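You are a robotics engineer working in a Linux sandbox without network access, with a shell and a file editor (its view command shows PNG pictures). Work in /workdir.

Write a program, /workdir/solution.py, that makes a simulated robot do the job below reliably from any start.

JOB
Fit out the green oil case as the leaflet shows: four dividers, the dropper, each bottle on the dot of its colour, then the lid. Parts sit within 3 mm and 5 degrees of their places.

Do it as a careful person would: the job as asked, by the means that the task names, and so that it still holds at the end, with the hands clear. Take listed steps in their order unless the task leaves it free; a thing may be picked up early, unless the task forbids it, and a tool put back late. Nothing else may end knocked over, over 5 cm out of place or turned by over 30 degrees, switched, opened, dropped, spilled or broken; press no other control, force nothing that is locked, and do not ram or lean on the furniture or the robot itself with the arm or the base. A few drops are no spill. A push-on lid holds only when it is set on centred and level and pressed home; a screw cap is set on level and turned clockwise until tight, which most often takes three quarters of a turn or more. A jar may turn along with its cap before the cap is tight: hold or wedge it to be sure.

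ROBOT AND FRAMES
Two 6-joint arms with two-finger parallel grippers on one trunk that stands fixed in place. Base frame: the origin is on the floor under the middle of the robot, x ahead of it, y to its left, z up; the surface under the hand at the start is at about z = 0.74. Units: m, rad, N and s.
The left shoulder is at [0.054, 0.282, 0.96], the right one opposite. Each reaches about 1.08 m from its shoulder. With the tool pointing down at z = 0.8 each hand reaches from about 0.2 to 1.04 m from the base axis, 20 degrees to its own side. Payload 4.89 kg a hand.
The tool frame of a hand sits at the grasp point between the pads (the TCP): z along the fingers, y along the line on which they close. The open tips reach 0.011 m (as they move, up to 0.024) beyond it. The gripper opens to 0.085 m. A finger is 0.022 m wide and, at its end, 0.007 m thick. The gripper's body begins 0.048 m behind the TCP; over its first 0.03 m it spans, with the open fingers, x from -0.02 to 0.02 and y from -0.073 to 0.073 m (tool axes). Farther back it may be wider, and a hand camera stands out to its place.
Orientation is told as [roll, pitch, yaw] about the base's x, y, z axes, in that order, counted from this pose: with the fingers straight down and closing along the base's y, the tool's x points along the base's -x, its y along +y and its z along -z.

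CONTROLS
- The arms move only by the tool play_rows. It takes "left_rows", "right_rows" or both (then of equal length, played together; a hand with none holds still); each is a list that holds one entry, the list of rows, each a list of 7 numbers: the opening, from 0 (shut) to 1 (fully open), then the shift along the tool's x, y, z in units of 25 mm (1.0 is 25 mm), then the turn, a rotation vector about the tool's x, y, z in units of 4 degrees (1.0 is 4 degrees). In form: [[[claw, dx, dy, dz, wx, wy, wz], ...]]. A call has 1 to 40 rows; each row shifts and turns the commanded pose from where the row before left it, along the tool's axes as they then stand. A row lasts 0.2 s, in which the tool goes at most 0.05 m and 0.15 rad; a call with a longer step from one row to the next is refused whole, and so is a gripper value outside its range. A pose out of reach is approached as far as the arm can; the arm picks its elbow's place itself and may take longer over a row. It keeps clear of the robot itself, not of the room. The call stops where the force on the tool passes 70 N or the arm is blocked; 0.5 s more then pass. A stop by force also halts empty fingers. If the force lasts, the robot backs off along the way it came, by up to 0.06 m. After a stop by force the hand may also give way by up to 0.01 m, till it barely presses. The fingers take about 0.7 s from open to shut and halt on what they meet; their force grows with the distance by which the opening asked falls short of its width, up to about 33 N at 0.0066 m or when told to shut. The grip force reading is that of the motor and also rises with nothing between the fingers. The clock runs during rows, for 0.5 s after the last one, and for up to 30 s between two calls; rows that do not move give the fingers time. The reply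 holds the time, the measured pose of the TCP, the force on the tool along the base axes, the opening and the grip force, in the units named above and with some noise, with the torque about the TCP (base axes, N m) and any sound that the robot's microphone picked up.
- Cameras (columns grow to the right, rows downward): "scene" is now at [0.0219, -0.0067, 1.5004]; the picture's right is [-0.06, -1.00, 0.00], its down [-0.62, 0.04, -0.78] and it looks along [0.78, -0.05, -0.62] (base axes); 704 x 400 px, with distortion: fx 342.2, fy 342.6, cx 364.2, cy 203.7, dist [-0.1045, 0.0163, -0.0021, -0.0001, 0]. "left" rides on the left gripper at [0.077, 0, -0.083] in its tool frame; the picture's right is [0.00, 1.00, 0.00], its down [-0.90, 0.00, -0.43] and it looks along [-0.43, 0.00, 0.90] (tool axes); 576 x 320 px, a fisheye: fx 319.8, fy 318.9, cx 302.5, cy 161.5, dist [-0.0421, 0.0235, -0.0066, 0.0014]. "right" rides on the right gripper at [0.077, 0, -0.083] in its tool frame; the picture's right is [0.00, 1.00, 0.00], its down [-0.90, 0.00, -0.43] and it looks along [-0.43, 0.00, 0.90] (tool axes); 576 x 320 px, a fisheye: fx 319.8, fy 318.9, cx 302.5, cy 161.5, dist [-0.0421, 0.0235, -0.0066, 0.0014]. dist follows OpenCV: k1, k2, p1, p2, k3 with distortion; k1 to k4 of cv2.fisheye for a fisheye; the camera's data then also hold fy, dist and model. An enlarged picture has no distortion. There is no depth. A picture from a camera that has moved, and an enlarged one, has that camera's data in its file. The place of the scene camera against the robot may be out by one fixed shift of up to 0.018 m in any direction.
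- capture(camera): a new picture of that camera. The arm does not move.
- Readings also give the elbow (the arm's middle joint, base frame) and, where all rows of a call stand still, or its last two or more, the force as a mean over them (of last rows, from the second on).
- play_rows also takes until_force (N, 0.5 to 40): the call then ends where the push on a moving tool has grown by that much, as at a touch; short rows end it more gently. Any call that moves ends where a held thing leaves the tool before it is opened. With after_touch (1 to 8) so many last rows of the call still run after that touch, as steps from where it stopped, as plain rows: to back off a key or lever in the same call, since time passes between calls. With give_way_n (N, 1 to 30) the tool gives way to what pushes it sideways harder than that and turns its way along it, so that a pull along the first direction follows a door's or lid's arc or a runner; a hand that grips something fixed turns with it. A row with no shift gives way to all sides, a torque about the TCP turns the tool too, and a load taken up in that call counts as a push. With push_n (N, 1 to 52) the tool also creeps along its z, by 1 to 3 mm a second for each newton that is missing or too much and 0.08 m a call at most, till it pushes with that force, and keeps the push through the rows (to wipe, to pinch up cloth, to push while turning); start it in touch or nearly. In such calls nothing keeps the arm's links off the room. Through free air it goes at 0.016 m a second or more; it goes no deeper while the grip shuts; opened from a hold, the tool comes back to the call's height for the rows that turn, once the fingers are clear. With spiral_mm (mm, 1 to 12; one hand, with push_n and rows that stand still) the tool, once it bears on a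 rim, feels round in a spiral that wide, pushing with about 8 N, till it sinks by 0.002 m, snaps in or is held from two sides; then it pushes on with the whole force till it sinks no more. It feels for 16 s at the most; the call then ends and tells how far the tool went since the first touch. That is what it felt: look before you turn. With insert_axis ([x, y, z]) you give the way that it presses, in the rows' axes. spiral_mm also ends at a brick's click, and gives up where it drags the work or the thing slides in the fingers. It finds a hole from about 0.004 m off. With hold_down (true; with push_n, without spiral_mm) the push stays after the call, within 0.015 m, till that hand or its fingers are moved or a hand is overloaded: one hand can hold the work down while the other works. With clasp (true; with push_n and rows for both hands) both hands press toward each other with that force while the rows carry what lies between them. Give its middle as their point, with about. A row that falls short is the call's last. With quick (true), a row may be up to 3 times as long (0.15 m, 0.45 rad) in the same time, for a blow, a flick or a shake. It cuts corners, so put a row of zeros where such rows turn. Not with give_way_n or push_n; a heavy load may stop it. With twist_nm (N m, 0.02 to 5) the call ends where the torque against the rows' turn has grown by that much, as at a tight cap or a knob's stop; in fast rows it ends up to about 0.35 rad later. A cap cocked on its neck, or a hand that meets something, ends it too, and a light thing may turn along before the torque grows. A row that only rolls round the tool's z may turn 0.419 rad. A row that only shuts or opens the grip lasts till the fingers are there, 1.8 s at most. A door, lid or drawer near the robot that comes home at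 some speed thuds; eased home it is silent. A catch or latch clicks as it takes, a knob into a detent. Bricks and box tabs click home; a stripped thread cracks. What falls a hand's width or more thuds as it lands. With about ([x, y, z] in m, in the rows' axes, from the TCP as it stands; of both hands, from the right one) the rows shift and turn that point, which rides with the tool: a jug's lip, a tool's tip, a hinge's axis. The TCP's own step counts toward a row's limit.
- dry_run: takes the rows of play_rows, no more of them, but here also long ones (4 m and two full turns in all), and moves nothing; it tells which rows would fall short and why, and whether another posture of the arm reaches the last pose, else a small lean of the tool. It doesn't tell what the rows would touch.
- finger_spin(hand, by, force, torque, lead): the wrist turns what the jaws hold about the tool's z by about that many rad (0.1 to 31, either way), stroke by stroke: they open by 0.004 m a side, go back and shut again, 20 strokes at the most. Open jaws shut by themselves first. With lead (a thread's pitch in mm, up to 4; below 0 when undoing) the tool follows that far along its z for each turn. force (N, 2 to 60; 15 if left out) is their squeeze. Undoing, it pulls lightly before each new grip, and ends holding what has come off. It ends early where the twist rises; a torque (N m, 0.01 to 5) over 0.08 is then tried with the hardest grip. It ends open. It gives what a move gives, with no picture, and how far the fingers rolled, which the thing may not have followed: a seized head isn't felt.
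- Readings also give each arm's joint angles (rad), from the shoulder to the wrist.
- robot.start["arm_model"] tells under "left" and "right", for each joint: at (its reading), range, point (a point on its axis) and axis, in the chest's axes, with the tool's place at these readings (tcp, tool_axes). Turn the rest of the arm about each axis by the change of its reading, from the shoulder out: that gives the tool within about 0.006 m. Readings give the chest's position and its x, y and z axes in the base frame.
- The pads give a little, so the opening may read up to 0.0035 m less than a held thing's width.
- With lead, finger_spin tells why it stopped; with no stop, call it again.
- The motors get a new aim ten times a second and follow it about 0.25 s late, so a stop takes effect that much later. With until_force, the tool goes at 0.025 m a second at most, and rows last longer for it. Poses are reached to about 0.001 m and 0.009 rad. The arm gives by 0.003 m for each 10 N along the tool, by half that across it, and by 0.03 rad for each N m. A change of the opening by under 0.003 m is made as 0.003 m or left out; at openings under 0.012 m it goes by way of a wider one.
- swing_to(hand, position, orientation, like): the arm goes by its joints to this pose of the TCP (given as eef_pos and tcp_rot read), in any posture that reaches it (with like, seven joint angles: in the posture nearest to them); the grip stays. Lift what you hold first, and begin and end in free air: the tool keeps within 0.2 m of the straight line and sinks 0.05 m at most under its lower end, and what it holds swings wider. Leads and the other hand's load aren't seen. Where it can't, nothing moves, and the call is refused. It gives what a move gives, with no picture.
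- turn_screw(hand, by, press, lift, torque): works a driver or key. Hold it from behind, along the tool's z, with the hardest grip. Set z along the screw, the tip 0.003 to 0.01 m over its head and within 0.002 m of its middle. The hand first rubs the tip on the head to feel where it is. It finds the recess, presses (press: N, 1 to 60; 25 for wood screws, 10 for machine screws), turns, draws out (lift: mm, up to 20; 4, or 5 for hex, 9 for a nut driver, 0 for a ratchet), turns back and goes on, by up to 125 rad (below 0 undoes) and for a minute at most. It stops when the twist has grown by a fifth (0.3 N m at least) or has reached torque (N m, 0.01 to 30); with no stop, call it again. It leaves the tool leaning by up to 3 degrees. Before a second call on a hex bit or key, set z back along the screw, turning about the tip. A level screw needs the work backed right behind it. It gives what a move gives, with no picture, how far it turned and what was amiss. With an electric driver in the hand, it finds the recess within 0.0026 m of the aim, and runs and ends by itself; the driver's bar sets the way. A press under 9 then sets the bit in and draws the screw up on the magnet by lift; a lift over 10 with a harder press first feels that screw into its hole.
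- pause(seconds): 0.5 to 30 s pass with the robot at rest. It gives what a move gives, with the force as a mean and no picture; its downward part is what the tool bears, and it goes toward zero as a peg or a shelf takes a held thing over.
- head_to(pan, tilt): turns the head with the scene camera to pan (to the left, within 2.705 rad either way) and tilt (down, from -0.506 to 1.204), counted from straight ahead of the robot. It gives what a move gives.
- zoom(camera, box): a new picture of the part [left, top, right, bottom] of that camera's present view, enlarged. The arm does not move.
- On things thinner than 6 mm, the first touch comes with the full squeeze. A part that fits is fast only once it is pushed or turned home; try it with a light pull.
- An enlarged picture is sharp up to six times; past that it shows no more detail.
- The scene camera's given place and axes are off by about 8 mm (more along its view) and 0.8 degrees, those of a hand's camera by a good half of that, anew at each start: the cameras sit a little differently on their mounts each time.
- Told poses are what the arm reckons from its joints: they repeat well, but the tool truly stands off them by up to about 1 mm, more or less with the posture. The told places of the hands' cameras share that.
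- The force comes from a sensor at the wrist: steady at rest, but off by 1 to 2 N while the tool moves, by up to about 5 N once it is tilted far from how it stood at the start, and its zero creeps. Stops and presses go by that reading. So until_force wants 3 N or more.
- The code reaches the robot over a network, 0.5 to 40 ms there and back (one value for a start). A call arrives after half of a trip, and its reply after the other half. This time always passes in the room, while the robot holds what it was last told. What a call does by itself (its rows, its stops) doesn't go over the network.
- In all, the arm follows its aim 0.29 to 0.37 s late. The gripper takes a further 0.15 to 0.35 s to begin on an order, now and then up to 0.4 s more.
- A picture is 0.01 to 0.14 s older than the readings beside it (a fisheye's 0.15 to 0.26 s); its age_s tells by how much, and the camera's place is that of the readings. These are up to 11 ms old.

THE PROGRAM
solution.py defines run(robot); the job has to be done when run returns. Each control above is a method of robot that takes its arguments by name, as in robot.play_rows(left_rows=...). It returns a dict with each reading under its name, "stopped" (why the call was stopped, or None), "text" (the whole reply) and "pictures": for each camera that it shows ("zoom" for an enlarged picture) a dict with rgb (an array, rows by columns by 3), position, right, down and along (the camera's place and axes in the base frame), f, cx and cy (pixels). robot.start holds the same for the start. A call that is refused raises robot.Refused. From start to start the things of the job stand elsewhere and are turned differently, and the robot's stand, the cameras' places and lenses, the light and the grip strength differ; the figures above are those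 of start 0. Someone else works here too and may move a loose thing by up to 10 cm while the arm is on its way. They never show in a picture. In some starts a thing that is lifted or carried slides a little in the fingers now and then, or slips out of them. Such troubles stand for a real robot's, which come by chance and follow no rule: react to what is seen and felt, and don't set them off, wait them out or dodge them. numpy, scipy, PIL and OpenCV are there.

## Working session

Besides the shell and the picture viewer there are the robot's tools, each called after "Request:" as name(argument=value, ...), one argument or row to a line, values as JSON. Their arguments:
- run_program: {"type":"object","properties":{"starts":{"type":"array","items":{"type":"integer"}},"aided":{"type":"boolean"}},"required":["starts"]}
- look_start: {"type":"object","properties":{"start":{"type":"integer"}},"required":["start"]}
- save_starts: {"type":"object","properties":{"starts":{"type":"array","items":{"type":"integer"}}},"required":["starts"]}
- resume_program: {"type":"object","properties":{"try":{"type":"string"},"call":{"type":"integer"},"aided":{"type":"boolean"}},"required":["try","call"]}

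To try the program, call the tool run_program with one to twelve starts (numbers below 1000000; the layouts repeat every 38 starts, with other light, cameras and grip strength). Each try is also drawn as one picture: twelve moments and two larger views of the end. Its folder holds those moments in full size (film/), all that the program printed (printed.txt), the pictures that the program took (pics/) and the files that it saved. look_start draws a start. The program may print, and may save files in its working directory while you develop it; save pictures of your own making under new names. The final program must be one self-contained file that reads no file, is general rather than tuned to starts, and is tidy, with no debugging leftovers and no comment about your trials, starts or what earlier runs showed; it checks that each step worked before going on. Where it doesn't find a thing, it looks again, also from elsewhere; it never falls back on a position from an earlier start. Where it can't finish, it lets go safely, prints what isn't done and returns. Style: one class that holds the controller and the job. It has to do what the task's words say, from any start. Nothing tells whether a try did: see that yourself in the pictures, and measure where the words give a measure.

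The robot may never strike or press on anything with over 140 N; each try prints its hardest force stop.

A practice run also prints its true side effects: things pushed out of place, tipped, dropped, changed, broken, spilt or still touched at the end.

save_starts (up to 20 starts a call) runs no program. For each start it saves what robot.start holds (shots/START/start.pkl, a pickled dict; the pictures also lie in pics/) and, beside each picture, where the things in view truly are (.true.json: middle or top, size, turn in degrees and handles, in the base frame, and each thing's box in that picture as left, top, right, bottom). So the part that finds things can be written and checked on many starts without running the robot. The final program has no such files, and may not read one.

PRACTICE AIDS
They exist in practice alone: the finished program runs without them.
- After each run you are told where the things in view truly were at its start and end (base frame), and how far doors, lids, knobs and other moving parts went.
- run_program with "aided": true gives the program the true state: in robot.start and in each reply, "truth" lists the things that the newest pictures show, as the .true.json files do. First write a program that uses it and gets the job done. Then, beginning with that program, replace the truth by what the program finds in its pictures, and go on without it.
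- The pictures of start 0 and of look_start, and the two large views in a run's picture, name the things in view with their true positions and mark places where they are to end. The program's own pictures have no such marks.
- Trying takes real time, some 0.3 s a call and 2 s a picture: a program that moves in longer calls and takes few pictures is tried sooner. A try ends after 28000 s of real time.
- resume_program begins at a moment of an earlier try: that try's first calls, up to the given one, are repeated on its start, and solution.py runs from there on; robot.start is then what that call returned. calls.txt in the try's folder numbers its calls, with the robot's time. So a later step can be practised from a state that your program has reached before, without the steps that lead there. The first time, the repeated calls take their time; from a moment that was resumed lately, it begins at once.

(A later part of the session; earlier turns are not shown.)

```bash
cd /workdir/dev/src; cat f3_act.py g_run.py; cat ../devwrap.py ../build.sh ../lg.sh ../resume.py
```

```text
    # ------------------------------------------------------------ taking and leaving

    def lower(self, hand, goal, beyond=0.0, force=7):
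        """Lets the tool down to a pose and `beyond`, or until it touches; tells how far short of the pose it is."""
        self.slide(hand, raised(goal, -beyond), 0.02, until_force=force)
        return self.tool(hand)[2, 3] - goal[2, 3]

    def align_above(self, hand, goal, height):
        self.lower(hand, raised(goal, height))
        self.align(hand, raised(goal, self.tool(hand)[2, 3] - goal[2, 3]))

    def rise(self, hand, height=HOVER):
        self.slide(hand, raised(self.aim[hand], height), 0.02)

    def hold(self, hand, thing):
        thing.in_hand, thing.gripped, thing.in_case = inv(self.tool(hand)) @ thing.pose, self.width(hand), None
        thing.hung = self.tool(hand)[2, :3]
        self.held[hand] = thing

    def release(self, hand, opening):
        self.held[hand].info = belief((2, 2, 1), 2)
        self.held[hand] = None
        self.set_fingers(hand, opening)

    def take(self, thing, way):
        """Picks a thing up, after a last look from right above it."""
        hand, hold = way.hand, inv(thing.pose) @ way.tool
        self.opening[hand] = way.opening
        self.travel(hand, raised(way.tool, HOVER))
        views = [self.look(hand, ring(carry(thing.pose, thing.middle), thing.size + 0.02))]
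        if not self.track(thing, views).good:
            self.search(thing, views)
            raise Trouble(f"the {thing.name} is not where it was")
        goal = thing.pose @ hold
        self.slide(hand, raised(goal, HOVER), rest=0)
        self.align_above(hand, goal, 0.015)
        if self.lower(hand, goal, way.grip.grope) < 2.5 * MM:
            self.set_fingers(hand, 0)
            width = self.width(hand)
            if width > 1.5 * MM and (way.grip.grope or abs(width - way.grip.width) < 3 * MM):
                self.hold(hand, thing)
                if way.grip.grope and width < 6 * MM:
                    thing.in_hand = righted(thing.in_hand)
                return self.rise(hand)
            self.set_fingers(hand, way.opening)
        self.rise(hand)
        raise Trouble(f"the fingers did not get hold of the {thing.name}")

    def measure_held(self, hand, views):
        """Finds out how the held thing really sits in the fingers."""
        thing, tool = self.held[hand], self.tool(hand)
        play = inv(belief((0.9, 0.7, 0.9), (1.5, 3, 3), tool))
        for down in (Z, tool[:3, :3] @ thing.hung):
            play[:3, :3] += np.outer(down, down) * (1.8 * MM) ** 2
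        lever = np.eye(6)
        lever[:3, 3:] = np.cross(thing.pose[:3, 3] - carry(tool, 0.012 * Z), np.eye(3))
        fit = self.measure(thing, thing.pose, inv(lever @ play @ lever.T), views, 6 * MM)
        if not fit.good or fit.support < 0.6:
            cells = [unexplained(thing.model, view, []) for view in views]
            poses, _ = climb(thing.model, thing.pose[None], np.repeat((6 * MM, 15 * DEG), 3), views, cells, self.rng)
            fits = [self.measure(thing, pose, belief(4, 6), views, 6 * MM) for pose in poses[:3]]
            fit = max([fit] + fits, key=lambda fit: fit.merit)
        if not fit.good:
            raise Trouble(f"the {thing.name} cannot be made out in the fingers")
        thing.in_hand = inv(tool) @ fit.pose
        self.note(thing, fit.pose)

    def hand_over(self, giver):
        """Passes a divider that is held by its edges to the other hand, which takes it by its faces."""
        thing, taker = self.held[giver], OTHER[giver]
        slant, back = turn(X * INWARD[taker] * 45 * DEG), frame(-0.07 * Z)
        choices = []
        for yaw, first, second in product((0, -20, 20), thing.symmetry, thing.symmetry):
            pose, hold = frame((0.62, 0, 0.92), turn(Z * yaw * DEG) @ slant) @ first, second @ thing.grips[0].tool
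            q = np.array([joints(giver, pose @ inv(thing.in_hand)), joints(taker, pose @ hold)])
            if reachable(q).all():
                choices.append((abs(q[:, 3:]).sum() + abs(yaw) / 20, pose, hold))
        if not choices:
            raise Trouble(f"the {thing.name} cannot be passed to the other hand")
        _, pose, hold = min(choices, key=lambda choice: choice[0])
        self.travel(giver, pose @ inv(thing.in_hand))
        self.measure_held(giver, self.look_at([thing], giver, "scene"))
        self.opening[taker] = 0.02
        try:
            self.travel(taker, thing.pose @ hold @ back)
            self.measure_held(giver, self.look_at([thing], taker, "scene"))
            self.slide(taker, thing.pose @ hold @ back, rest=0)
            self.slide(taker, thing.pose @ hold, 0.02, until_force=7)
            self.set_fingers(taker, 0)
            if self.held[giver] is not thing or not 1.5 * MM < self.width(taker) < 5 * MM:
                raise Trouble(f"the other hand did not get hold of the {thing.name}")
            self.release(giver, 0.045)
            self.hold(taker, thing)
        finally:
            empty = giver if self.held[taker] is thing else taker
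            self.set_fingers(empty, 0.045 if empty == giver else 0.02)
            self.slide(empty, self.aim[empty] @ back)
            self.park(empty)
        return taker

    def hover(self, hand, goal):
        """Brings the held thing over a pose, or its seat if that is None, by what the cameras show there."""
        thing = self.held[hand]
        for attempt in range(5):
            way = self.way_down(hand, self.case.pose @ thing.seat if goal is None else goal, self.surroundings(thing))
            if way.cost == np.inf:
                raise Trouble(f"there is no room to set the {thing.name} down in this grip")
            above = raised(way.tool, HOVER)
            if attempt and self.is_at(hand, above, 6):
                self.slide(hand, above)
                return way
            self.travel(hand, above)
            own, scene = self.look_at([thing] + [self.case] * (goal is None), hand, "scene")
            if goal is None:
                if thing is not self.lid and self.track(self.case, [own]).good:
                    self.tie_scene(scene)
                elif not self.track(self.case, [scene]).good:
                    self.inspect(self.case)
                    continue
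            self.measure_held(hand, [own, scene])
        raise Trouble(f"the {thing.name} could not be brought over its place")

    def leave(self, hand, goal, scatter):
        """Sets the held thing down at a pose, or in its seat if that is None, and draws the hand away."""
        thing = self.held[hand]
        way = self.hover(hand, goal)
        target = nudged(way.tool, self.rng.normal(0, scatter, 6) * (MM, MM, 0, 0, 0, 0.7 * DEG))
        self.align_above(hand, target, 0.045)
        short = self.lower(hand, target, 5 * MM)
        if thing is self.lid and goal is None and short < 12 * MM:
            short = self.lower(hand, target, 15 * MM, 30)
        if short > 4 * MM:
            self.rise(hand, HOVER - short)
            raise Trouble(f"the {thing.name} stopped {short / MM:.0f} mm short of its place")
        self.note(thing, way.tool @ thing.in_hand)
        self.release(hand, way.opening)
        self.rise(hand)

    def put_down(self, hand):
        """Gets rid of what the hand holds at a free place: in a resting pose if the grip allows, else as it hangs."""
        thing = self.held[hand]
        around, poses = self.surroundings(thing), self.resting_poses(thing)
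        way = min((self.way_down(hand, pose, around) for pose in poses), key=lambda way: way.cost)
        if way.cost == np.inf:
            spot = self.free_spot((0.64, -0.24 * INWARD[hand]), thing.size + 0.06, thing)
            tool = frame(R=turn(X * INWARD[hand] * 30 * DEG * (thing.kind == "divider")) @ DOWN)
            way.tool = laid(thing, spot, (tool @ thing.in_hand)[:3, :3]) @ inv(thing.in_hand)
            way.opening, thing.lost = thing.gripped + 0.02, thing.lost + 1
        self.travel(hand, raised(way.tool, HOVER))
        self.lower(hand, way.tool, 0.015)
        self.release(hand, way.opening)
        self.rise(hand)

    def drag(self, thing):
        """Presses shut fingers on a thing that cannot be gripped where it lies, and slides it toward free room."""
        hand, tool, way = self.plan_drag(thing)
        self.opening[hand] = 0
        self.travel(hand, raised(tool, 0.04))
        self.lower(hand, tool, 6 * MM)
        self.slide(hand, raised(self.aim[hand], -2 * MM))
        self.slide(hand, frame(way) @ self.aim[hand], 0.01, until_force=20)
        self.rise(hand)
        self.note(thing, frame(way) @ thing.pose)
        thing.lost += 1

    def shift(self, thing, move):
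        """Carries out a planned move; tells which hand ended it. A grip that fails is less liked from then on."""
        hand = move.take.hand
        move.take.grip.cost += 30
        self.take(thing, move.take)
        if thing.kind == "divider" and thing.gripped > 6 * MM:
            hand = self.hand_over(hand)
        for attempt in range(3):
            try:
                self.leave(hand, move.goal, 0.5 * attempt)
                move.take.grip.cost -= 30
                return hand
            except Trouble:
                if self.held[hand] is None or attempt == 2:
                    raise

    # ------------------------------------------------------------ the job

    def check(self, part, views):
        """Tells, and notes, whether the views show a part in its seat."""
        seat = self.case.pose @ part.seat
        fit = self.measure(part, seat, belief(3, 2) if part is self.lid else belief((2, 2, 0.3), 0.7), views, 5 * MM)
        shift, tilt = deviation(part, fit.pose, seat)
        seated = fit.good and shift < (2.2 if part.tries < 4 else 2.8) * MM and tilt < 3 * DEG
        part.in_case = inv(self.case.pose) @ fit.pose if seated else None
        if fit.good:
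            part.pose, part.info = fit.pose, fit.info
        return seated

    def audit(self, parts, hand):
        """Looks at the case from two sides and checks that these parts are in their seats."""
        for _ in range(2):
            views = self.views_of(hand, carry(self.case.pose, self.case.middle) + 0.02 * Z, 0.11, (-35, 35))
            if self.track(self.case, views).good or parts[0] is self.lid:
                return all([self.check(part, views) for part in parts])
            self.inspect(self.case)
        raise Trouble("the case could not be measured")

    def bring_case(self):
        """Lifts the case to the front of the table if both hands cannot work in it where it stands."""
        case = self.case
        if not case.found:
            self.find(case)
        if max(norm((carry(case.pose, case.middle) - SHOULDER[hand])[:2]) for hand in HANDS) < 0.79:
            return True
        self.inspect(case)
        # Set askew, it does not show its dividers edge-on to the scene camera.
        skew = (np.arctan2(case.pose[1, 0], case.pose[0, 0]) / DEG + 45) % 90 - 45
        askew = turn(Z * np.sign(skew) * max(20 - abs(skew), 0) * DEG) @ levelled(case.pose)[:3, :3]
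        goal = laid(case, self.free_spot((0.63, 0), 0.14, case), askew)
        move = self.best_move(case, case.pose, goal, self.surroundings(case))
        if move.cost == np.inf:
            raise Trouble("the case cannot be taken up")
        self.shift(case, move)
        self.inspect(case)
        return True

    def install(self, part):
        """Makes one move that brings a part nearer to its seat."""
        self.inspect(part)
        move = self.plan(part)
        obstacle = self.obstacle(part, move.cost) if move.cost > 350 else None
        if obstacle is not None:
            self.inspect(obstacle)
            part, move = obstacle, self.plan_aside(obstacle)
        if move.cost == np.inf:
            return self.drag(part)
        hand = self.shift(part, move)
        if move.goal is None:
            views = [] if part is self.lid else self.look_at([self.case], hand, "scene")
            if not (views and self.track(self.case, views).good and self.check(part, views)):
                self.audit([part], hand)

    def next_part(self):
        """The part whose turn it is; within a step, a stubborn one lets the others go first."""
        for step in self.steps:
            waiting = [part for part in step if part.in_case is None]
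            if waiting:
                return min(waiting, key=lambda part: part.tries // 4)
        return None

    def attempt(self, action, *arguments):
        """Runs an action, with empty hands before and after; tells what it returned, or None after a trouble."""
        try:
            self.empty_hands()
            return action(*arguments)
        except Trouble as trouble:
            self.trouble = trouble
            return None

    def empty_hands(self):
        for hand in HANDS:
            if self.held[hand] is not None:
                self.put_down(hand)

    def close_case(self):
        """Puts the lid on, once all that goes under it is seen to be in place."""
        if not self.lid.found:
            self.find(self.lid)
        if norm(self.lid.pose[:2, 3] - self.case.pose[:2, 3]) > 0.15:
            if not self.audit([self.dropper] + self.bottles, "left"):
                return
            self.tie_scene(*self.look_at([self.case], "scene"))
        self.install(self.lid)

    def fit_out(self):
        if not any(self.attempt(self.survey) for _ in range(3)):
            return
        for thing in self.parts:
            if not thing.found:
                self.attempt(self.find, thing)
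        any(self.attempt(self.bring_case) for _ in range(5))
        while (part := self.next_part()) is not None and part.tries < 14:
            part.tries += 1
            if part is self.lid:
                self.attempt(self.close_case)
            else:
                self.attempt(self.install, part)

    def work(self):
        """Does the job, clears the hands, and prints what is left undone."""
        try:
            self.fit_out()
        finally:
            for hand in HANDS * 2:
                if self.held[hand] is not None or self.tool(hand)[0, 3] > 0.4:
                    self.attempt(self.park, hand)
            undone = [part.name for part in self.parts if part.in_case is None]
            print(f"Not in place: {', '.join(undone)}. Last trouble: {self.trouble}." if undone else "The case is fitted out and closed.")


def run(robot):
    CaseFitter(robot).work()


import pickle,time,traceback,functools
NAMES=dict(lavender='purple',eucalyptus='blue',tea='teal',peppermint='green',lemon='yellow',mandarin='orange',clove='red',geranium='pink',frankincense='white')
def tname(n):
    if 'bottle' in n: return NAMES[n.split()[0]]+' bottle'
    return {'oil case':'case','oil case lid':'lid','glass dropper':'dropper'}.get(n,n)
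LOG=open('log.txt','w')
def say(*a): print(*a,file=LOG,flush=True)
def r1(v,k=1): return '('+' '.join('%.*f'%(k,x) for x in np.ravel(v))+')'
class Spy:
    def __init__(s,robot): s.r=robot; s.start=robot.start; s.Refused=robot.Refused; s.truth=[]; s.n=0; s.t=0
    def __getattr__(s,k):
        f=getattr(s.r,k)
        def g(**kw):
            out=f(**kw); s.n+=1; s.t=out.get('t',s.t)
            if k=='zoom':
                new=[dict(t,name=tname(t['name'])) for t in out.get('truth',[])]
                s.truth=new+[t for t in s.truth if t['name'] not in [x['name'] for x in new]]
            if out.get('stopped') and 'until_force' not in kw: say('   STOP',out['stopped'])
            m=[l for l in out.get('text','').split('\n') if 'sound' in l.lower() or 'heard' in l.lower()]
            if m: say('   SOUND',s.n,m[0][:100])
            return out
        return g
class Dev(CaseFitter):
    def __init__(s,robot):
        s.saved=[]; s.events=[]; s.depth=0; super().__init__(Spy(robot))
    def err(s,thing,pose):
        c=carry(pose,{'case':(0.012,0,0.024),'lid':(0,0,0.0325)}.get(thing.name,(0,0,0)))
        tr=[t for t in s.robot.truth if t['name']==thing.name]
        if not tr: return 'at'+r1(c,3)
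        t=min(tr,key=lambda t:norm(c-t['centre'])); e=(c-t['centre'])/MM
        tilt=angle(pose[:3,2],Z)/DEG; tilt=abs(90-tilt) if thing.name=='dropper' else tilt
        y='' if thing.model.round else ' dyaw %.1f'%((np.arctan2(pose[1,0],pose[0,0])/DEG-t['yaw']+90)%180-90)
        return 'at%s err%s%s tilt %.1f/%d%s'%(r1(c,3),r1(e),' !!' if norm(e)>3 else '',tilt,t['tilt'],y)
    def view_of(s,camera,picture):
        v=super().view_of(camera,picture); v.id=s.robot.n
        s.saved.append(dict(id=v.id,camera=camera,png=cv2.imencode('.png',picture['rgb'])[1],white=(picture['rgb'].reshape(-1,3).sum(0)/v.image.reshape(-1,3).sum(0,dtype=float)),f=v.f,centre=v.centre,told=v.told,carrier=v.carrier,
            tools={h:s.tool(h) for h in HANDS},widths={h:s.width(h) for h in HANDS},held={h:None if t is None else (s.index(t),t.pose) for h,t in s.held.items()},truth=list(s.robot.truth)))
        return v
    def index(s,t): return ([x is t for x in s.things]+[True]).index(True)
    def measure(s,thing,guess,trust,views,reach):
        f=super().measure(thing,guess,trust,views,reach)
        s.events.append(dict(thing=s.index(thing),name=thing.name,guess=guess,trust=trust,reach=reach,views=[(v.id,v.pose) for v in views],pose=f.pose,support=f.support,colour=f.colour,count=f.count,good=f.good,
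            world=[t.pose if t.found else None for t in s.things],held=[s.index(t) for t in s.held.values() if t is not None],by=traceback.extract_stack(limit=3)[-2].name,err=s.err(thing,f.pose)))
        f.id=len(s.events)-1; return f
    def fs(s,thing,f): return '%s: none'%thing.name if f is None else '%s #%d %s s%.2f c%.2f n%d %s'%(thing.name,f.id,'ok' if f.good else 'BAD',f.support,f.colour,f.count,s.err(thing,f.pose))
    def track(s,thing,views):
        f=super().track(thing,views)
        if f.count>=25: say('   track',s.fs(thing,f))
        return f
    def best_fit(s,thing,views,*a):
        f=super().best_fit(thing,views,*a); say('   search',s.fs(thing,f)); return f
    def measure_held(s,hand,views):
        t=s.held[hand]; b=t.in_hand; n=len(s.events)
        try: super().measure_held(hand,views)
        finally:
            k=max(range(n,len(s.events)),key=lambda k:s.events[k]['support']*s.events[k]['colour']); e=s.events[k]
            say('   held #%d'%k,'s%.2f c%.2f n%d'%(e['support'],e['colour'],e['count']),'slip',r1((t.in_hand-b)[:3,3]/MM),r1(rotvec(t.in_hand@inv(b))/DEG),s.err(t,t.pose))
    def check(s,p,views):
        ok=super().check(p,views); e=s.events[-1]; d=deviation(p,e['pose'],s.case.pose@p.seat)
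        say('   check #%d'%(len(s.events)-1),p.name,'SEATED' if ok else 'NOT SEATED','s%.2f c%.2f n%d'%(e['support'],e['colour'],e['count']),'off',r1(((inv(s.case.pose)@e['pose'])-p.seat)[:3,3]/MM),'%.1fdeg'%(d[1]/DEG),s.err(p,e['pose']))
        return ok
    def lower(s,hand,goal,*a):
        r=super().lower(hand,goal,*a)
        if s.state['stopped']: say('   touch %.1f'%(r/MM),r1(s.state[hand+'_force']))
        return r
    def align(s,hand,goal):
        a=s.tool(hand); n=s.robot.n; super().align(hand,goal); b=s.tool(hand)
        say('   align',r1((a-goal)[:3,3]/MM),r1(rotvec(a@inv(goal))/DEG),'x%d'%(s.robot.n-n),r1((b-goal)[:3,3]/MM),r1(rotvec(b@inv(goal))/DEG))
    def shift(s,thing,move):
        say('   move cost %.0f'%move.cost,'seat' if move.goal is None else 'to'+r1(move.goal[:3,3],3)+' tilt %.0f'%(angle(move.goal[:3,2],Z)/DEG)); return super().shift(thing,move)
    def take(s,thing,way):
        say('   way',way.hand,'cost %.0f+%.0f'%(way.cost,way.grip.cost),'open %.0f'%(way.opening/MM),'lean %.0f'%(np.arctan2(-way.grip.tool[0,2],-way.grip.tool[2,2])/DEG),'w %.0f'%(way.grip.width/MM),'q',r1(joints(way.hand,way.tool)/DEG,0))
        return super().take(thing,way)
def traced(name):
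    base=getattr(Dev,name)
    def f(s,*a,**k):
        say('%s[%d t%.0f cpu%.0f] %s %s'%(' '*s.depth,s.robot.n,s.robot.t,time.process_time(),name,' '.join(getattr(x,'name',x if isinstance(x,str) else '') for x in a)))
        s.depth+=1
        try: return base(s,*a,**k)
        except Trouble as e:
            if not hasattr(e,'said'): e.said=1; say('   TROUBLE',s.robot.n,e)
            raise
        finally: s.depth-=1
    setattr(Dev,name,f)
for n in 'survey calibrate_hand calibrate_scene bring_case install inspect find plan take leave audit obstacle drag hand_over put_down'.split():
    if hasattr(Dev,n): traced(n)
RESUME=None
def run(robot):
    if RESUME:
        import base64; world,corr=pickle.loads(base64.b64decode(RESUME))
        robot.start['pictures']={c:robot.capture(camera=c)['pictures'][c] for c in('scene','left','right')}
        robot.start.update({k:v for k,v in robot.pause(seconds=0.5).items() if k!='pictures'})
    s=Dev(robot)
    if RESUME:
        s.correction={k:np.array(v) for k,v in corr.items()}; s.survey=lambda:True
        for t,p in zip(s.things,world):
            t.found=p is not None; t.pose=p and np.array(p); t.info=belief(1,0.5)
        for p in s.parts:
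            if p.found and deviation(p,p.pose,s.case.pose@p.seat)[0]<4*MM: p.in_case=inv(s.case.pose)@p.pose
    try: s.work()
    except Exception: say(traceback.format_exc()); print(traceback.format_exc()[-120:])
    say('END',s.robot.n,s.robot.t,[p.name for p in s.parts if p.in_case is None])
    T=s.robot.truth; c=[t for t in T if t['name']=='case']
    if c:
        C=frame(np.array(c[0]['centre']),turn(Z*c[0]['yaw']*DEG))@frame((-0.012,0,-0.024)); out=[]
        for p in s.parts:
            want=carry(p.seat,(0,0,0.0325*(p is s.lid))); d=min([carry(inv(C),t['centre'])-want for t in T if t['name']==p.name],key=norm,default=np.ones(3))/MM
            out.append('%s%.1f'%(p.name[:2],norm(d))+(r1(d) if norm(d)>2 else ''))
        say('TRUE',' '.join(out))
    pickle.dump((s.saved,s.events,s.correction),open('log.pkl','wb'))
#!/bin/bash
cd /workdir/dev; if [ "$1" = final ]; then cat src/[a-g]*.py > ../solution.py; else cat src/[a-f]*.py devwrap.py > ../solution.py; fi; cd ..; python3 -c "import solution" ; python3 -m pyflakes solution.py 2>/dev/null | head; rm -rf log.txt __pycache__; wc -l solution.py
#!/bin/bash
# brief view of run logs: only troubles and oddities
for r in "$@"; do for d in /workdir/runs/*$r; do echo "== $(basename $d)"; grep -nE 'TROUBLE|NOT SEATED|STOP|SOUND|Error|^END|^TRUE|obstacle|hand_over|put_down|drag| find |move cost.* to\(.*tilt 9|!!' $d/log.txt | grep -vE 'search.*!!|track.*!!' | cut -c1-${W:-170} | head -${N:-30}; done; done
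"""resume.py RUN CALL: builds a dev solution that carries on from that call (hands must be empty)"""
import sys,pickle,glob,base64,os
saved,events,corr=pickle.load(open(sorted(glob.glob('/workdir/runs/*'+sys.argv[1]))[-1]+'/log.pkl','rb')); n=int(sys.argv[2])
world=[None]*19
for e in events:
    if max(i for i,_ in e['views'])>n: break
    world=[w if w is not None else o for w,o in zip(e['world'],world)]
    if e['good'] and e['by'] in('track','check','measure_held') and e['thing']<19: world[e['thing']]=e['pose']
blob=base64.b64encode(pickle.dumps(([None if w is None else w.tolist() for w in world],{k:v.tolist() for k,v in corr.items()}),2)).decode()
os.system('/workdir/dev/build.sh'); s=open('/workdir/solution.py').read().replace('RESUME=None','RESUME=%r'%blob); open('/workdir/solution.py','w').write(s)
```

```bash
cd /workdir; dev/build.sh
```

```text
1793 solution.py
```

Request:
run_program(
  starts=[0,4,3],
  aided=true,
)

```text
start 0: the program ran to its end; ended at 3318 s after 1777 calls; force stops 0; side effects: none; picture: runs/016_start0/film.png
truly, at the start (base frame, m): oil case middle [0.833, -0.025, 0.764], turned -144.0 degrees; pale divider middle [0.769, 0.259, 0.763], turned -93.0 degrees; dark divider middle [0.823, 0.256, 0.763], turned -93.0 degrees; pale divider middle [0.742, 0.26, 0.763], turned -93.0 degrees; dark divider middle [0.796, 0.257, 0.763], turned -93.0 degrees; glass dropper middle [0.974, -0.424, 0.756], turned 79.0 degrees; lavender bottle middle [0.863, -0.139, 0.753], turned -6.0 degrees; eucalyptus bottle middle [0.746, -0.309, 0.777], turned -171.0 degrees; tea tree bottle middle [0.949, -0.38, 0.777], turned -113.0 degrees; peppermint bottle middle [0.641, -0.26, 0.77], turned 43.0 degrees; lemon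 bottle middle [0.888, -0.426, 0.777], turned -40.0 degrees; mandarin bottle middle [0.833, -0.294, 0.777], turned 139.0 degrees; clove bottle middle [0.686, -0.406, 0.77], turned 13.0 degrees; geranium bottle middle [1.05, -0.337, 0.752], turned 86.0 degrees; frankincense bottle middle [0.995, -0.222, 0.777], turned 122.0 degrees; oil case lid middle [0.927, 0.328, 0.78], turned -176.0 degrees
truly, at the end (base frame, m): oil case middle [0.634, 0.0, 0.764], turned -146.0 degrees; pale divider middle [0.632, 0.023, 0.761], turned -146.0 degrees; dark divider middle [0.658, 0.017, 0.761], turned 124.0 degrees; pale divider middle [0.655, -0.01, 0.761], turned -146.0 degrees; dark divider middle [0.629, -0.003, 0.761], turned 124.0 degrees; glass dropper middle [0.587, -0.032, 0.786], turned -146.0 degrees; lavender bottle middle [0.695, -0.007, 0.776], turned 43.0 degrees; eucalyptus bottle middle [0.667, -0.027, 0.776], turned -160.0 degrees; tea tree bottle middle [0.637, -0.047, 0.776], turned -96.0 degrees; peppermint bottle middle [0.673, 0.027, 0.776], turned 110.0 degrees; lemon bottle middle [0.643, 0.006, 0.776], turned 73.0 degrees; mandarin bottle middle [0.614, -0.013, 0.776], turned -139.0 degrees; clove bottle middle [0.651, 0.059, 0.776], turned 154.0 degrees; geranium bottle middle [0.621, 0.04, 0.776], turned 64.0 degrees; frankincense bottle middle [0.591, 0.02, 0.775], turned -144.0 degrees; oil case lid middle [0.926, 0.328, 0.78], turned -176.0 degrees
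Not in place: green bottle, lid. Last trouble: the green bottle is nowhere to be seen.

start 4: the program ran to its end; ended at 2310 s after 1256 calls; force stops 0; side effects: none; picture: runs/016_start4/film.png
truly, at the start (base frame, m): oil case middle [0.885, -0.074, 0.764], turned -175.0 degrees; pale divider middle [0.786, 0.272, 0.763], turned -91.0 degrees; dark divider middle [0.84, 0.271, 0.763], turned -91.0 degrees; pale divider middle [0.759, 0.273, 0.763], turned -91.0 degrees; dark divider middle [0.813, 0.272, 0.763], turned -91.0 degrees; glass dropper middle [0.865, -0.415, 0.762], turned -90.0 degrees; lavender bottle middle [0.831, -0.228, 0.777], turned -104.0 degrees; eucalyptus bottle middle [0.678, -0.332, 0.77], turned 169.0 degrees; tea tree bottle middle [0.887, -0.167, 0.767], turned 46.0 degrees; peppermint bottle middle [0.653, -0.189, 0.77], turned -148.0 degrees; lemon bottle middle [0.979, -0.351, 0.777], turned 151.0 degrees; mandarin bottle middle [0.82, -0.358, 0.777], turned 100.0 degrees; clove bottle middle [0.627, -0.292, 0.77], turned -124.0 degrees; geranium bottle middle [0.831, -0.284, 0.777], turned 99.0 degrees; frankincense bottle middle [1.009, -0.417, 0.77], turned -103.0 degrees; oil case lid middle [1.002, 0.323, 0.78], turned -142.0 degrees
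truly, at the end (base frame, m): oil case middle [0.635, 0.002, 0.764], turned -160.0 degrees; pale divider middle [0.64, 0.025, 0.761], turned -160.0 degrees; dark divider middle [0.663, 0.013, 0.761], turned -70.0 degrees; pale divider middle [0.653, -0.013, 0.761], turned -160.0 degrees; dark divider middle [0.629, 0.001, 0.761], turned 110.0 degrees; glass dropper middle [0.581, -0.017, 0.786], turned -160.0 degrees; lavender bottle middle [0.694, -0.019, 0.776], turned -87.0 degrees; eucalyptus bottle middle [0.66, -0.031, 0.776], turned -169.0 degrees; tea tree bottle middle [0.626, -0.045, 0.776], turned 149.0 degrees; peppermint bottle middle [0.679, 0.019, 0.775], turned -107.0 degrees; lemon bottle middle [0.647, 0.006, 0.776], turned 105.0 degrees; mandarin bottle middle [0.612, -0.005, 0.776], turned 169.0 degrees; clove bottle middle [0.627, -0.292, 0.77], turned -124.0 degrees; geranium bottle middle [0.831, -0.284, 0.777], turned 99.0 degrees; frankincense bottle middle [1.009, -0.417, 0.77], turned -103.0 degrees; oil case lid middle [1.004, 0.324, 0.78], turned -142.0 degrees
Not in place: green bottle, white bottle, pink bottle, red bottle, lid. Last trouble: the green bottle is nowhere to be seen.

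start 3: the program ran to its end; ended at 3803 s after 1991 calls; force stops 0; side effects: none; picture: runs/016_start3/film.png
truly, at the start (base frame, m): oil case middle [0.785, -0.039, 0.764], turned 114.0 degrees; pale divider middle [0.739, 0.247, 0.763], turned -90.0 degrees; dark divider middle [0.793, 0.247, 0.763], turned -90.0 degrees; pale divider middle [0.712, 0.247, 0.763], turned -90.0 degrees; dark divider middle [0.766, 0.247, 0.763], turned -90.0 degrees; glass dropper middle [0.822, -0.325, 0.764], turned -23.0 degrees; lavender bottle middle [0.793, -0.17, 0.752], turned 0.0 degrees; eucalyptus bottle middle [0.692, -0.241, 0.777], turned 121.0 degrees; tea tree bottle middle [0.91, -0.154, 0.752], turned -179.0 degrees; peppermint bottle middle [0.738, -0.454, 0.77], turned -163.0 degrees; lemon bottle middle [0.938, -0.439, 0.777], turned -115.0 degrees; mandarin bottle middle [0.928, -0.283, 0.777], turned -57.0 degrees; clove bottle middle [0.582, -0.218, 0.77], turned 63.0 degrees; geranium bottle middle [0.852, -0.186, 0.77], turned -68.0 degrees; frankincense bottle middle [0.992, -0.315, 0.753], turned -90.0 degrees; oil case lid middle [0.934, 0.274, 0.78], turned -93.0 degrees
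truly, at the end (base frame, m): oil case middle [0.634, -0.001, 0.764], turned 113.0 degrees; pale divider middle [0.657, -0.004, 0.761], turned -67.0 degrees; dark divider middle [0.646, -0.028, 0.761], turned 23.0 degrees; pale divider middle [0.62, -0.019, 0.761], turned -67.0 degrees; dark divider middle [0.632, 0.005, 0.761], turned 23.0 degrees; glass dropper middle [0.614, 0.053, 0.786], turned 113.0 degrees; lavender bottle middle [0.617, -0.06, 0.775], turned -105.0 degrees; eucalyptus bottle middle [0.602, -0.028, 0.776], turned -167.0 degrees; tea tree bottle middle [0.588, 0.006, 0.776], turned 113.0 degrees; peppermint bottle middle [0.653, -0.045, 0.776], turned -156.0 degrees; lemon bottle middle [0.64, -0.012, 0.776], turned -55.0 degrees; mandarin bottle middle [0.626, 0.021, 0.776], turned -81.0 degrees; clove bottle middle [0.69, -0.029, 0.776], turned 38.0 degrees; geranium bottle middle [0.676, 0.003, 0.776], turned -2.0 degrees; frankincense bottle middle [0.663, 0.037, 0.776], turned 21.0 degrees; oil case lid middle [0.935, 0.274, 0.78], turned -93.0 degrees
Not in place: yellow bottle, lid. Last trouble: the yellow bottle is not where it was.
```

```bash
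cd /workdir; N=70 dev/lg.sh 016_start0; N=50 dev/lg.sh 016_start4
```

```text
== 016_start0
34:   STOP stopped in row 4 (right hand): the held thing left the tool; the commanded pose is now the measured one
35:   TROUBLE 60 the case slipped out of the fingers
37: [60 t124 cpu42] find case
140:   move cost 341 to(0.624 0.297 0.749) tilt 94
162:   TROUBLE 229 the dropper cannot be made out in the fingers
217:   STOP stopped in row 5 (left hand): the held thing left the tool; the commanded pose is now the measured one
218:   TROUBLE 306 the purple bottle slipped out of the fingers
221:  [306 t541 cpu73] find purple bottle
231:   TROUBLE 324 the fingers did not get hold of the purple bottle
241:   move cost 124 to(0.633 0.234 0.753) tilt 90
266:   check #387 purple bottle SEATED s0.73 c0.69 n221 off (0.5 -0.4 -0.4) 1.6deg at(0.694 -0.004 0.775) err(-0.8 2.9 -0.6) !! tilt 1.6/0
319:   check #430 green bottle NOT SEATED s0.69 c0.48 n312 off (0.3 0.4 -0.1) 0.9deg at(0.672 0.026 0.776) err(-0.6 -0.9 -0.3) tilt 0.9/0
322:   check #432 green bottle NOT SEATED s0.57 c0.38 n215 off (0.7 0.2 0.0) 1.2deg at(0.672 0.026 0.776) err(-0.8 -1.1 -0.2) tilt 1.3/0
333:   STOP stopped in row 4 (left hand): the held thing left the tool; the commanded pose is now the measured one
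334:   TROUBLE 467 the green bottle slipped out of the fingers
337:  [467 t844 cpu101] find green bottle
378:   TROUBLE 526 the white bottle could not be brought over its place
395:   move cost 124 to(0.642 -0.270 0.753) tilt 90
402:   TROUBLE 560 the pink bottle cannot be made out in the fingers
404:   held #522 s0.61 c0.85 n135 slip (2.3 -1.1 14.3) (-1.7 20.9 4.5) at(0.646 -0.273 0.819) err(3.3 -1.7 -13.4) !! tilt 111.1/90
405:   held #525 s0.53 c0.88 n170 slip (-3.3 -1.7 5.4) (12.4 2.7 -7.0) at(0.648 -0.274 0.832) err(13.9 -2.8 -11.4) !! tilt 91.0/69
406:   held #529 s0.51 c0.89 n204 slip (1.4 0.3 -1.7) (5.8 1.5 -6.8) at(0.639 -0.272 0.832) err(12.3 -1.9 -11.8) !! tilt 90.2/68
407:   held #532 s0.56 c0.89 n191 slip (0.2 0.6 -0.4) (-1.0 -0.6 0.2) at(0.641 -0.272 0.832) err(11.6 -2.9 -11.0) !! tilt 90.0/69
408:   held #539 s0.52 c0.70 n260 slip (-2.5 -2.7 2.8) (-0.7 -0.5 8.4) at(0.645 -0.274 0.832) err(16.1 -2.3 -11.9) !! tilt 90.8/67
409:   TROUBLE 575 the pink bottle could not be brought over its place
411:   held #542 s0.51 c0.83 n232 slip (3.4 1.5 -8.5) (-18.3 -10.0 11.8) at(0.632 -0.272 0.834) err(6.5 -2.0 -8.6) !! tilt 83.9/68
412:   held #544 s0.60 c0.67 n147 slip (1.4 1.9 2.4) (-1.9 5.4 -2.1) at(0.642 -0.270 0.830) err(5.8 -0.3 -12.3) !! tilt 95.1/73
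413:   held #551 s0.49 c0.81 n177 slip (-1.5 -2.4 2.4) (17.0 4.4 -10.3) at(0.644 -0.274 0.831) err(10.1 -2.0 -11.5) !! tilt 92.9/70
415:   held #559 s0.51 c0.70 n197 slip (3.3 5.7 6.1) (12.9 11.8 -25.5) at(0.642 -0.266 0.826) err(-1.5 6.9 -6.8) !! tilt 102.5/90
416:   TROUBLE 590 the pink bottle could not be brought over its place
417:[590 t1029 cpu126] put_down right
448:   STOP stopped in row 5 (right hand): the held thing left the tool; the commanded pose is now the measured one
449:   TROUBLE 632 the red bottle slipped out of the fingers
452:  [632 t1104 cpu133] find red bottle
475:   check #620 blue bottle NOT SEATED s0.78 c0.39 n288 off (-0.5 0.4 -0.0) 0.4deg at(0.665 -0.025 0.776) err(-1.8 1.7 0.1) tilt 0.4/0
478:   check #623 yellow bottle NOT SEATED s0.74 c0.42 n389 off (-0.1 0.7 -0.0) 0.2deg at(0.642 0.007 0.776) err(-1.5 1.2 0.1) tilt 0.1/0
479:   check #624 green bottle NOT SEATED s0.75 c0.39 n307 off (0.8 -0.8 -0.0) 0.4deg at(0.671 0.028 0.776) err(-2.4 1.3 0.1) tilt 0.4/0
486:  [673 t1179 cpu144] find blue bottle
491:  [703 t1240 cpu165] find blue bottle
499:  [729 t1292 cpu185] find green bottle
503:   TROUBLE 755 the green bottle is nowhere to be seen
532:   TROUBLE 787 the yellow bottle is not where it was
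535:  [787 t1405 cpu212] find yellow bottle
539:  [800 t1430 cpu222] find yellow bottle
543:  [813 t1457 cpu232] find yellow bottle
547:   TROUBLE 839 the yellow bottle could not be measured
550:  [839 t1507 cpu248] find yellow bottle
554:  [865 t1558 cpu264] find yellow bottle
565:   TROUBLE 894 the yellow bottle is not where it was
568:  [894 t1621 cpu282] find green bottle
572:   TROUBLE 920 the green bottle is nowhere to be seen
575:  [920 t1666 cpu299] find yellow bottle
580:  [950 t1728 cpu316] find yellow bottle
584:  [963 t1754 cpu326] find yellow bottle
601:   check #1061 yellow bottle NOT SEATED s0.74 c0.44 n293 off (0.4 0.2 -0.0) 0.5deg at(0.642 0.007 0.776) err(-1.7 1.3 0.0) tilt 0.5/0
604:   check #1063 yellow bottle NOT SEATED s0.73 c0.45 n386 off (0.1 0.1 -0.1) 0.1deg at(0.642 0.008 0.776) err(-2.2 1.8 -0.0) tilt 0.0/0
608:  [1018 t1856 cpu348] find yellow bottle
612:  [1031 t1883 cpu359] find yellow bottle
616:   TROUBLE 1057 the yellow bottle could not be measured
619:  [1057 t1934 cpu375] find yellow bottle
623:  [1083 t1984 cpu390] find yellow bottle
627:  [1109 t2035 cpu406] find yellow bottle
646:   check #1216 yellow bottle NOT SEATED s0.67 c0.45 n313 off (-0.1 -0.8 0.0) 0.0deg at(0.643 0.007 0.776) err(-1.4 -0.3 0.1) tilt 0.1/0
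649:   check #1218 yellow bottle NOT SEATED s0.59 c0.49 n388 off (-0.7 -0.2 -0.0) 0.8deg at(0.643 0.007 0.776) err(-0.7 -0.3 -0.0) tilt 0.7/0
660:   TROUBLE 1169 the yellow bottle is not where it was
663:  [1169 t2144 cpu430] find green bottle
673:   TROUBLE 1179 the green bottle is not where it was
677:  [1183 t2172 cpu440] find green bottle
681:   TROUBLE 1209 the green bottle is nowhere to be seen
684:  [1209 t2218 cpu454] find green bottle
== 016_start4
36:   TROUBLE 64 the case slipped out of the fingers
38: [64 t130 cpu42] find case
48:  [73 t148 cpu45] find dark divider
136:   TROUBLE 185 the dropper cannot be made out in the fingers
140:   TROUBLE 188 the dropper cannot be made out in the fingers
144:   TROUBLE 191 the dropper cannot be made out in the fingers
145:[191 t349 cpu62] put_down right
158:   held #288 s0.59 c0.59 n256 slip (7.4 0.0 2.2) (-6.9 1.3 -2.1) at(0.577 -0.010 0.865) err(-2.3 7.1 -0.5) !! tilt 1.1/12
160:   held #292 s0.67 c0.64 n253 slip (-2.0 -0.8 -2.5) (1.9 -0.6 0.8) at(0.580 -0.020 0.867) err(-1.8 4.0 1.7) !! tilt 0.7/5
161:   TROUBLE 214 there is no room to set the dropper down in this grip
163:   TROUBLE 214 there is no room to set the dropper down in this grip
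165:   TROUBLE 214 there is no room to set the dropper down in this grip
166:[214 t388 cpu65] put_down right
180:   TROUBLE 232 the dropper cannot be made out in the fingers
183:   held #313 s0.59 c0.60 n251 slip (6.7 0.2 2.2) (-6.5 1.4 -2.0) at(0.578 -0.010 0.865) err(-2.2 6.7 0.1) !! tilt 1.3/9
185:   held #317 s0.69 c0.57 n250 slip (1.2 -0.3 -5.9) (0.2 -0.6 0.2) at(0.581 -0.017 0.872) err(-1.1 6.7 5.7) !! tilt 0.9/3
186:   TROUBLE 238 there is no room to set the dropper down in this grip
188:   TROUBLE 238 there is no room to set the dropper down in this grip
189:[238 t427 cpu70] put_down right
195:   move cost 200 to(0.588 -0.414 0.749) tilt 94
200:   TROUBLE 256 the fingers did not get hold of the dropper
213:   TROUBLE 271 the dropper cannot be made out in the fingers
217:   TROUBLE 274 the dropper cannot be made out in the fingers
221:   TROUBLE 277 the dropper cannot be made out in the fingers
222:[277 t494 cpu79] put_down right
236:   TROUBLE 296 the dropper cannot be made out in the fingers
240:   TROUBLE 299 the dropper cannot be made out in the fingers
244:   TROUBLE 302 the dropper cannot be made out in the fingers
245:[302 t534 cpu84] put_down right
328:   TROUBLE 412 the orange bottle is not where it was
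364:   check #495 yellow bottle NOT SEATED s0.74 c0.45 n263 off (0.9 1.2 0.1) 1.1deg at(0.646 0.005 0.776) err(0.3 -0.3 -0.1) tilt 1.2/0
367:   check #497 yellow bottle NOT SEATED s0.65 c0.46 n336 off (0.7 1.6 -0.0) 0.6deg at(0.646 0.004 0.776) err(0.1 -0.6 -0.2) tilt 0.7/0
378:   TROUBLE 473 the yellow bottle is not where it was
381:  [473 t823 cpu107] find yellow bottle
404:   TROUBLE 528 the yellow bottle could not be brought over its place
411:   check #571 yellow bottle NOT SEATED s0.74 c0.48 n292 off (0.7 -0.4 -0.0) 0.9deg at(0.645 0.006 0.776) err(-1.2 0.5 -0.4) tilt 0.9/0
414:   check #573 yellow bottle NOT SEATED s0.70 c0.46 n367 off (0.5 -0.6 -0.1) 0.4deg at(0.645 0.007 0.775) err(-0.7 0.7 -0.6) tilt 0.4/0
431:   check #591 yellow bottle NOT SEATED s0.72 c0.47 n197 off (2.0 0.3 -0.1) 0.7deg at(0.645 0.005 0.775) err(-0.4 -1.2 -0.7) tilt 0.7/0
434:   check #593 yellow bottle NOT SEATED s0.69 c0.46 n360 off (1.5 -0.1 -0.1) 0.4deg at(0.644 0.006 0.775) err(-0.7 -0.4 -0.7) tilt 0.4/0
455:   check #613 green bottle NOT SEATED s0.68 c0.41 n299 off (0.1 0.0 -0.1) 0.8deg at(0.680 0.018 0.775) err(0.1 -1.0 -0.6) tilt 0.7/0
458:   check #615 green bottle NOT SEATED s0.68 c0.29 n215 off (0.4 0.1 -0.0) 0.9deg at(0.680 0.018 0.775) err(0.0 -0.8 -0.6) tilt 0.9/0
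462:  [610 t1053 cpu138] find green bottle
465:  [618 t1070 cpu144] find green bottle
469:   TROUBLE 644 the green bottle could not be measured
472:  [644 t1122 cpu161] find green bottle
475:   TROUBLE 666 the green bottle is nowhere to be seen
478:  [666 t1161 cpu175] find green bottle
481:   TROUBLE 688 the green bottle is nowhere to be seen
485:  [692 t1217 cpu192] find yellow bottle
490:  [722 t1275 cpu211] find yellow bottle
```

```bash
cd /workdir; N=70 dev/lg.sh 016_start3
```

```text
== 016_start3
36:   TROUBLE 61 the fingers did not get hold of the case
188:  [263 t483 cpu71] find purple bottle
192:  [276 t506 cpu78] find purple bottle
196:   TROUBLE 302 the purple bottle could not be measured
199:  [302 t553 cpu90] find purple bottle
203:  [328 t603 cpu104] find purple bottle
207:  [354 t651 cpu116] find purple bottle
210:   TROUBLE 376 the purple bottle is nowhere to be seen
213:  [376 t688 cpu126] find purple bottle
218:  [406 t744 cpu138] find purple bottle
222:  [432 t791 cpu148] find purple bottle
225:   TROUBLE 454 the purple bottle is nowhere to be seen
228:  [454 t826 cpu159] find purple bottle
233:  [484 t888 cpu175] find purple bottle
237:  [510 t934 cpu185] find purple bottle
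240:   TROUBLE 532 the purple bottle is nowhere to be seen
243:  [532 t970 cpu193] find purple bottle
246:  [540 t989 cpu198] find purple bottle
250:  [566 t1036 cpu209] find purple bottle
254:   TROUBLE 592 the purple bottle could not be measured
257:  [592 t1086 cpu224] find purple bottle
261:  [618 t1136 cpu239] find purple bottle
265:  [644 t1188 cpu255] find purple bottle
269:   TROUBLE 670 the purple bottle could not be measured
272:  [670 t1239 cpu270] find purple bottle
276:  [696 t1290 cpu286] find purple bottle
280:  [722 t1341 cpu302] find purple bottle
283:   TROUBLE 744 the purple bottle is nowhere to be seen
286:  [744 t1378 cpu315] find purple bottle
289:  [752 t1402 cpu321] find purple bottle
293:  [778 t1453 cpu337] find purple bottle
297:   TROUBLE 804 the purple bottle could not be measured
300:  [804 t1504 cpu351] find purple bottle
303:   TROUBLE 826 the purple bottle is nowhere to be seen
306:  [826 t1541 cpu363] find purple bottle
361:   check #1043 yellow bottle NOT SEATED s0.71 c0.47 n296 off (0.6 0.1 -0.0) 0.2deg at(0.638 -0.011 0.776) err(-0.6 -0.2 0.1) tilt 0.2/0
364:   check #1045 yellow bottle NOT SEATED s0.70 c0.46 n400 off (0.1 -0.1 -0.1) 0.1deg at(0.639 -0.012 0.776) err(-0.2 -0.7 -0.0) tilt 0.1/0
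409:   move cost 112 to(0.588 -0.324 0.753) tilt 90
434:   check #1105 white bottle NOT SEATED s0.63 c0.78 n229 off (-1.6 -1.8 0.1) 0.9deg at(0.664 0.037 0.776) err(0.9 -0.2 0.1) tilt 0.8/0
478:   check #1141 yellow bottle NOT SEATED s0.63 c0.43 n367 off (-0.3 0.3 -0.0) 0.6deg at(0.640 -0.012 0.776) err(0.6 -0.5 -0.1) tilt 0.7/0
479:   check #1142 green bottle NOT SEATED s0.66 c0.40 n289 off (0.1 0.7 -0.0) 1.1deg at(0.653 -0.045 0.776) err(0.1 -0.4 -0.0) tilt 1.2/0
481:   check #1144 pink bottle NOT SEATED s0.58 c0.47 n322 off (0.1 1.0 -0.0) 0.6deg at(0.676 0.003 0.776) err(0.6 0.2 -0.0) tilt 0.7/0
486:  [1066 t1975 cpu408] find yellow bottle
490:  [1079 t2001 cpu418] find yellow bottle
509:   check #1222 yellow bottle NOT SEATED s0.74 c0.46 n303 off (0.4 0.2 -0.1) 0.6deg at(0.639 -0.012 0.776) err(-0.4 -0.7 -0.1) tilt 0.5/0
512:   check #1224 yellow bottle NOT SEATED s0.67 c0.46 n394 off (0.5 0.2 -0.1) 0.3deg at(0.638 -0.011 0.776) err(-0.6 -0.5 -0.1) tilt 0.2/0
525:   TROUBLE 1134 the yellow bottle is not where it was
529:  [1138 t2115 cpu445] find green bottle
537:  [1168 t2175 cpu466] find pink bottle
547:   TROUBLE 1183 the fingers did not get hold of the green bottle
554:  [1187 t2215 cpu479] find pink bottle
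565:   TROUBLE 1220 the fingers did not get hold of the green bottle
578:   TROUBLE 1231 the fingers did not get hold of the green bottle
581:  [1231 t2301 cpu498] find yellow bottle
585:  [1244 t2323 cpu507] find yellow bottle
588:  [1252 t2341 cpu514] find yellow bottle
596:  [1278 t2393 cpu533] find green bottle
613:   check #1522 yellow bottle NOT SEATED s0.68 c0.44 n316 off (-0.6 0.7 -0.1) 0.7deg at(0.639 -0.013 0.776) err(-0.2 -0.6 0.8) tilt 0.7/0
616:   check #1524 yellow bottle NOT SEATED s0.66 c0.39 n392 off (-0.6 0.6 -0.1) 0.2deg at(0.639 -0.013 0.776) err(-0.4 -0.6 0.8) tilt 0.1/0
620:  [1314 t2457 cpu543] find yellow bottle
624:  [1327 t2483 cpu553] find yellow bottle
628:   TROUBLE 1353 the yellow bottle could not be measured
631:  [1353 t2533 cpu567] find yellow bottle
635:  [1379 t2585 cpu584] find yellow bottle
638:   TROUBLE 1401 the yellow bottle is nowhere to be seen
641:  [1401 t2624 cpu598] find yellow bottle
650:  [1431 t2688 cpu619] find pink bottle
654: [1440 t2707 cpu626] obstacle yellow bottle 
658:  [1444 t2720 cpu631] find pink bottle
662:  [1457 t2747 cpu641] find pink bottle
```

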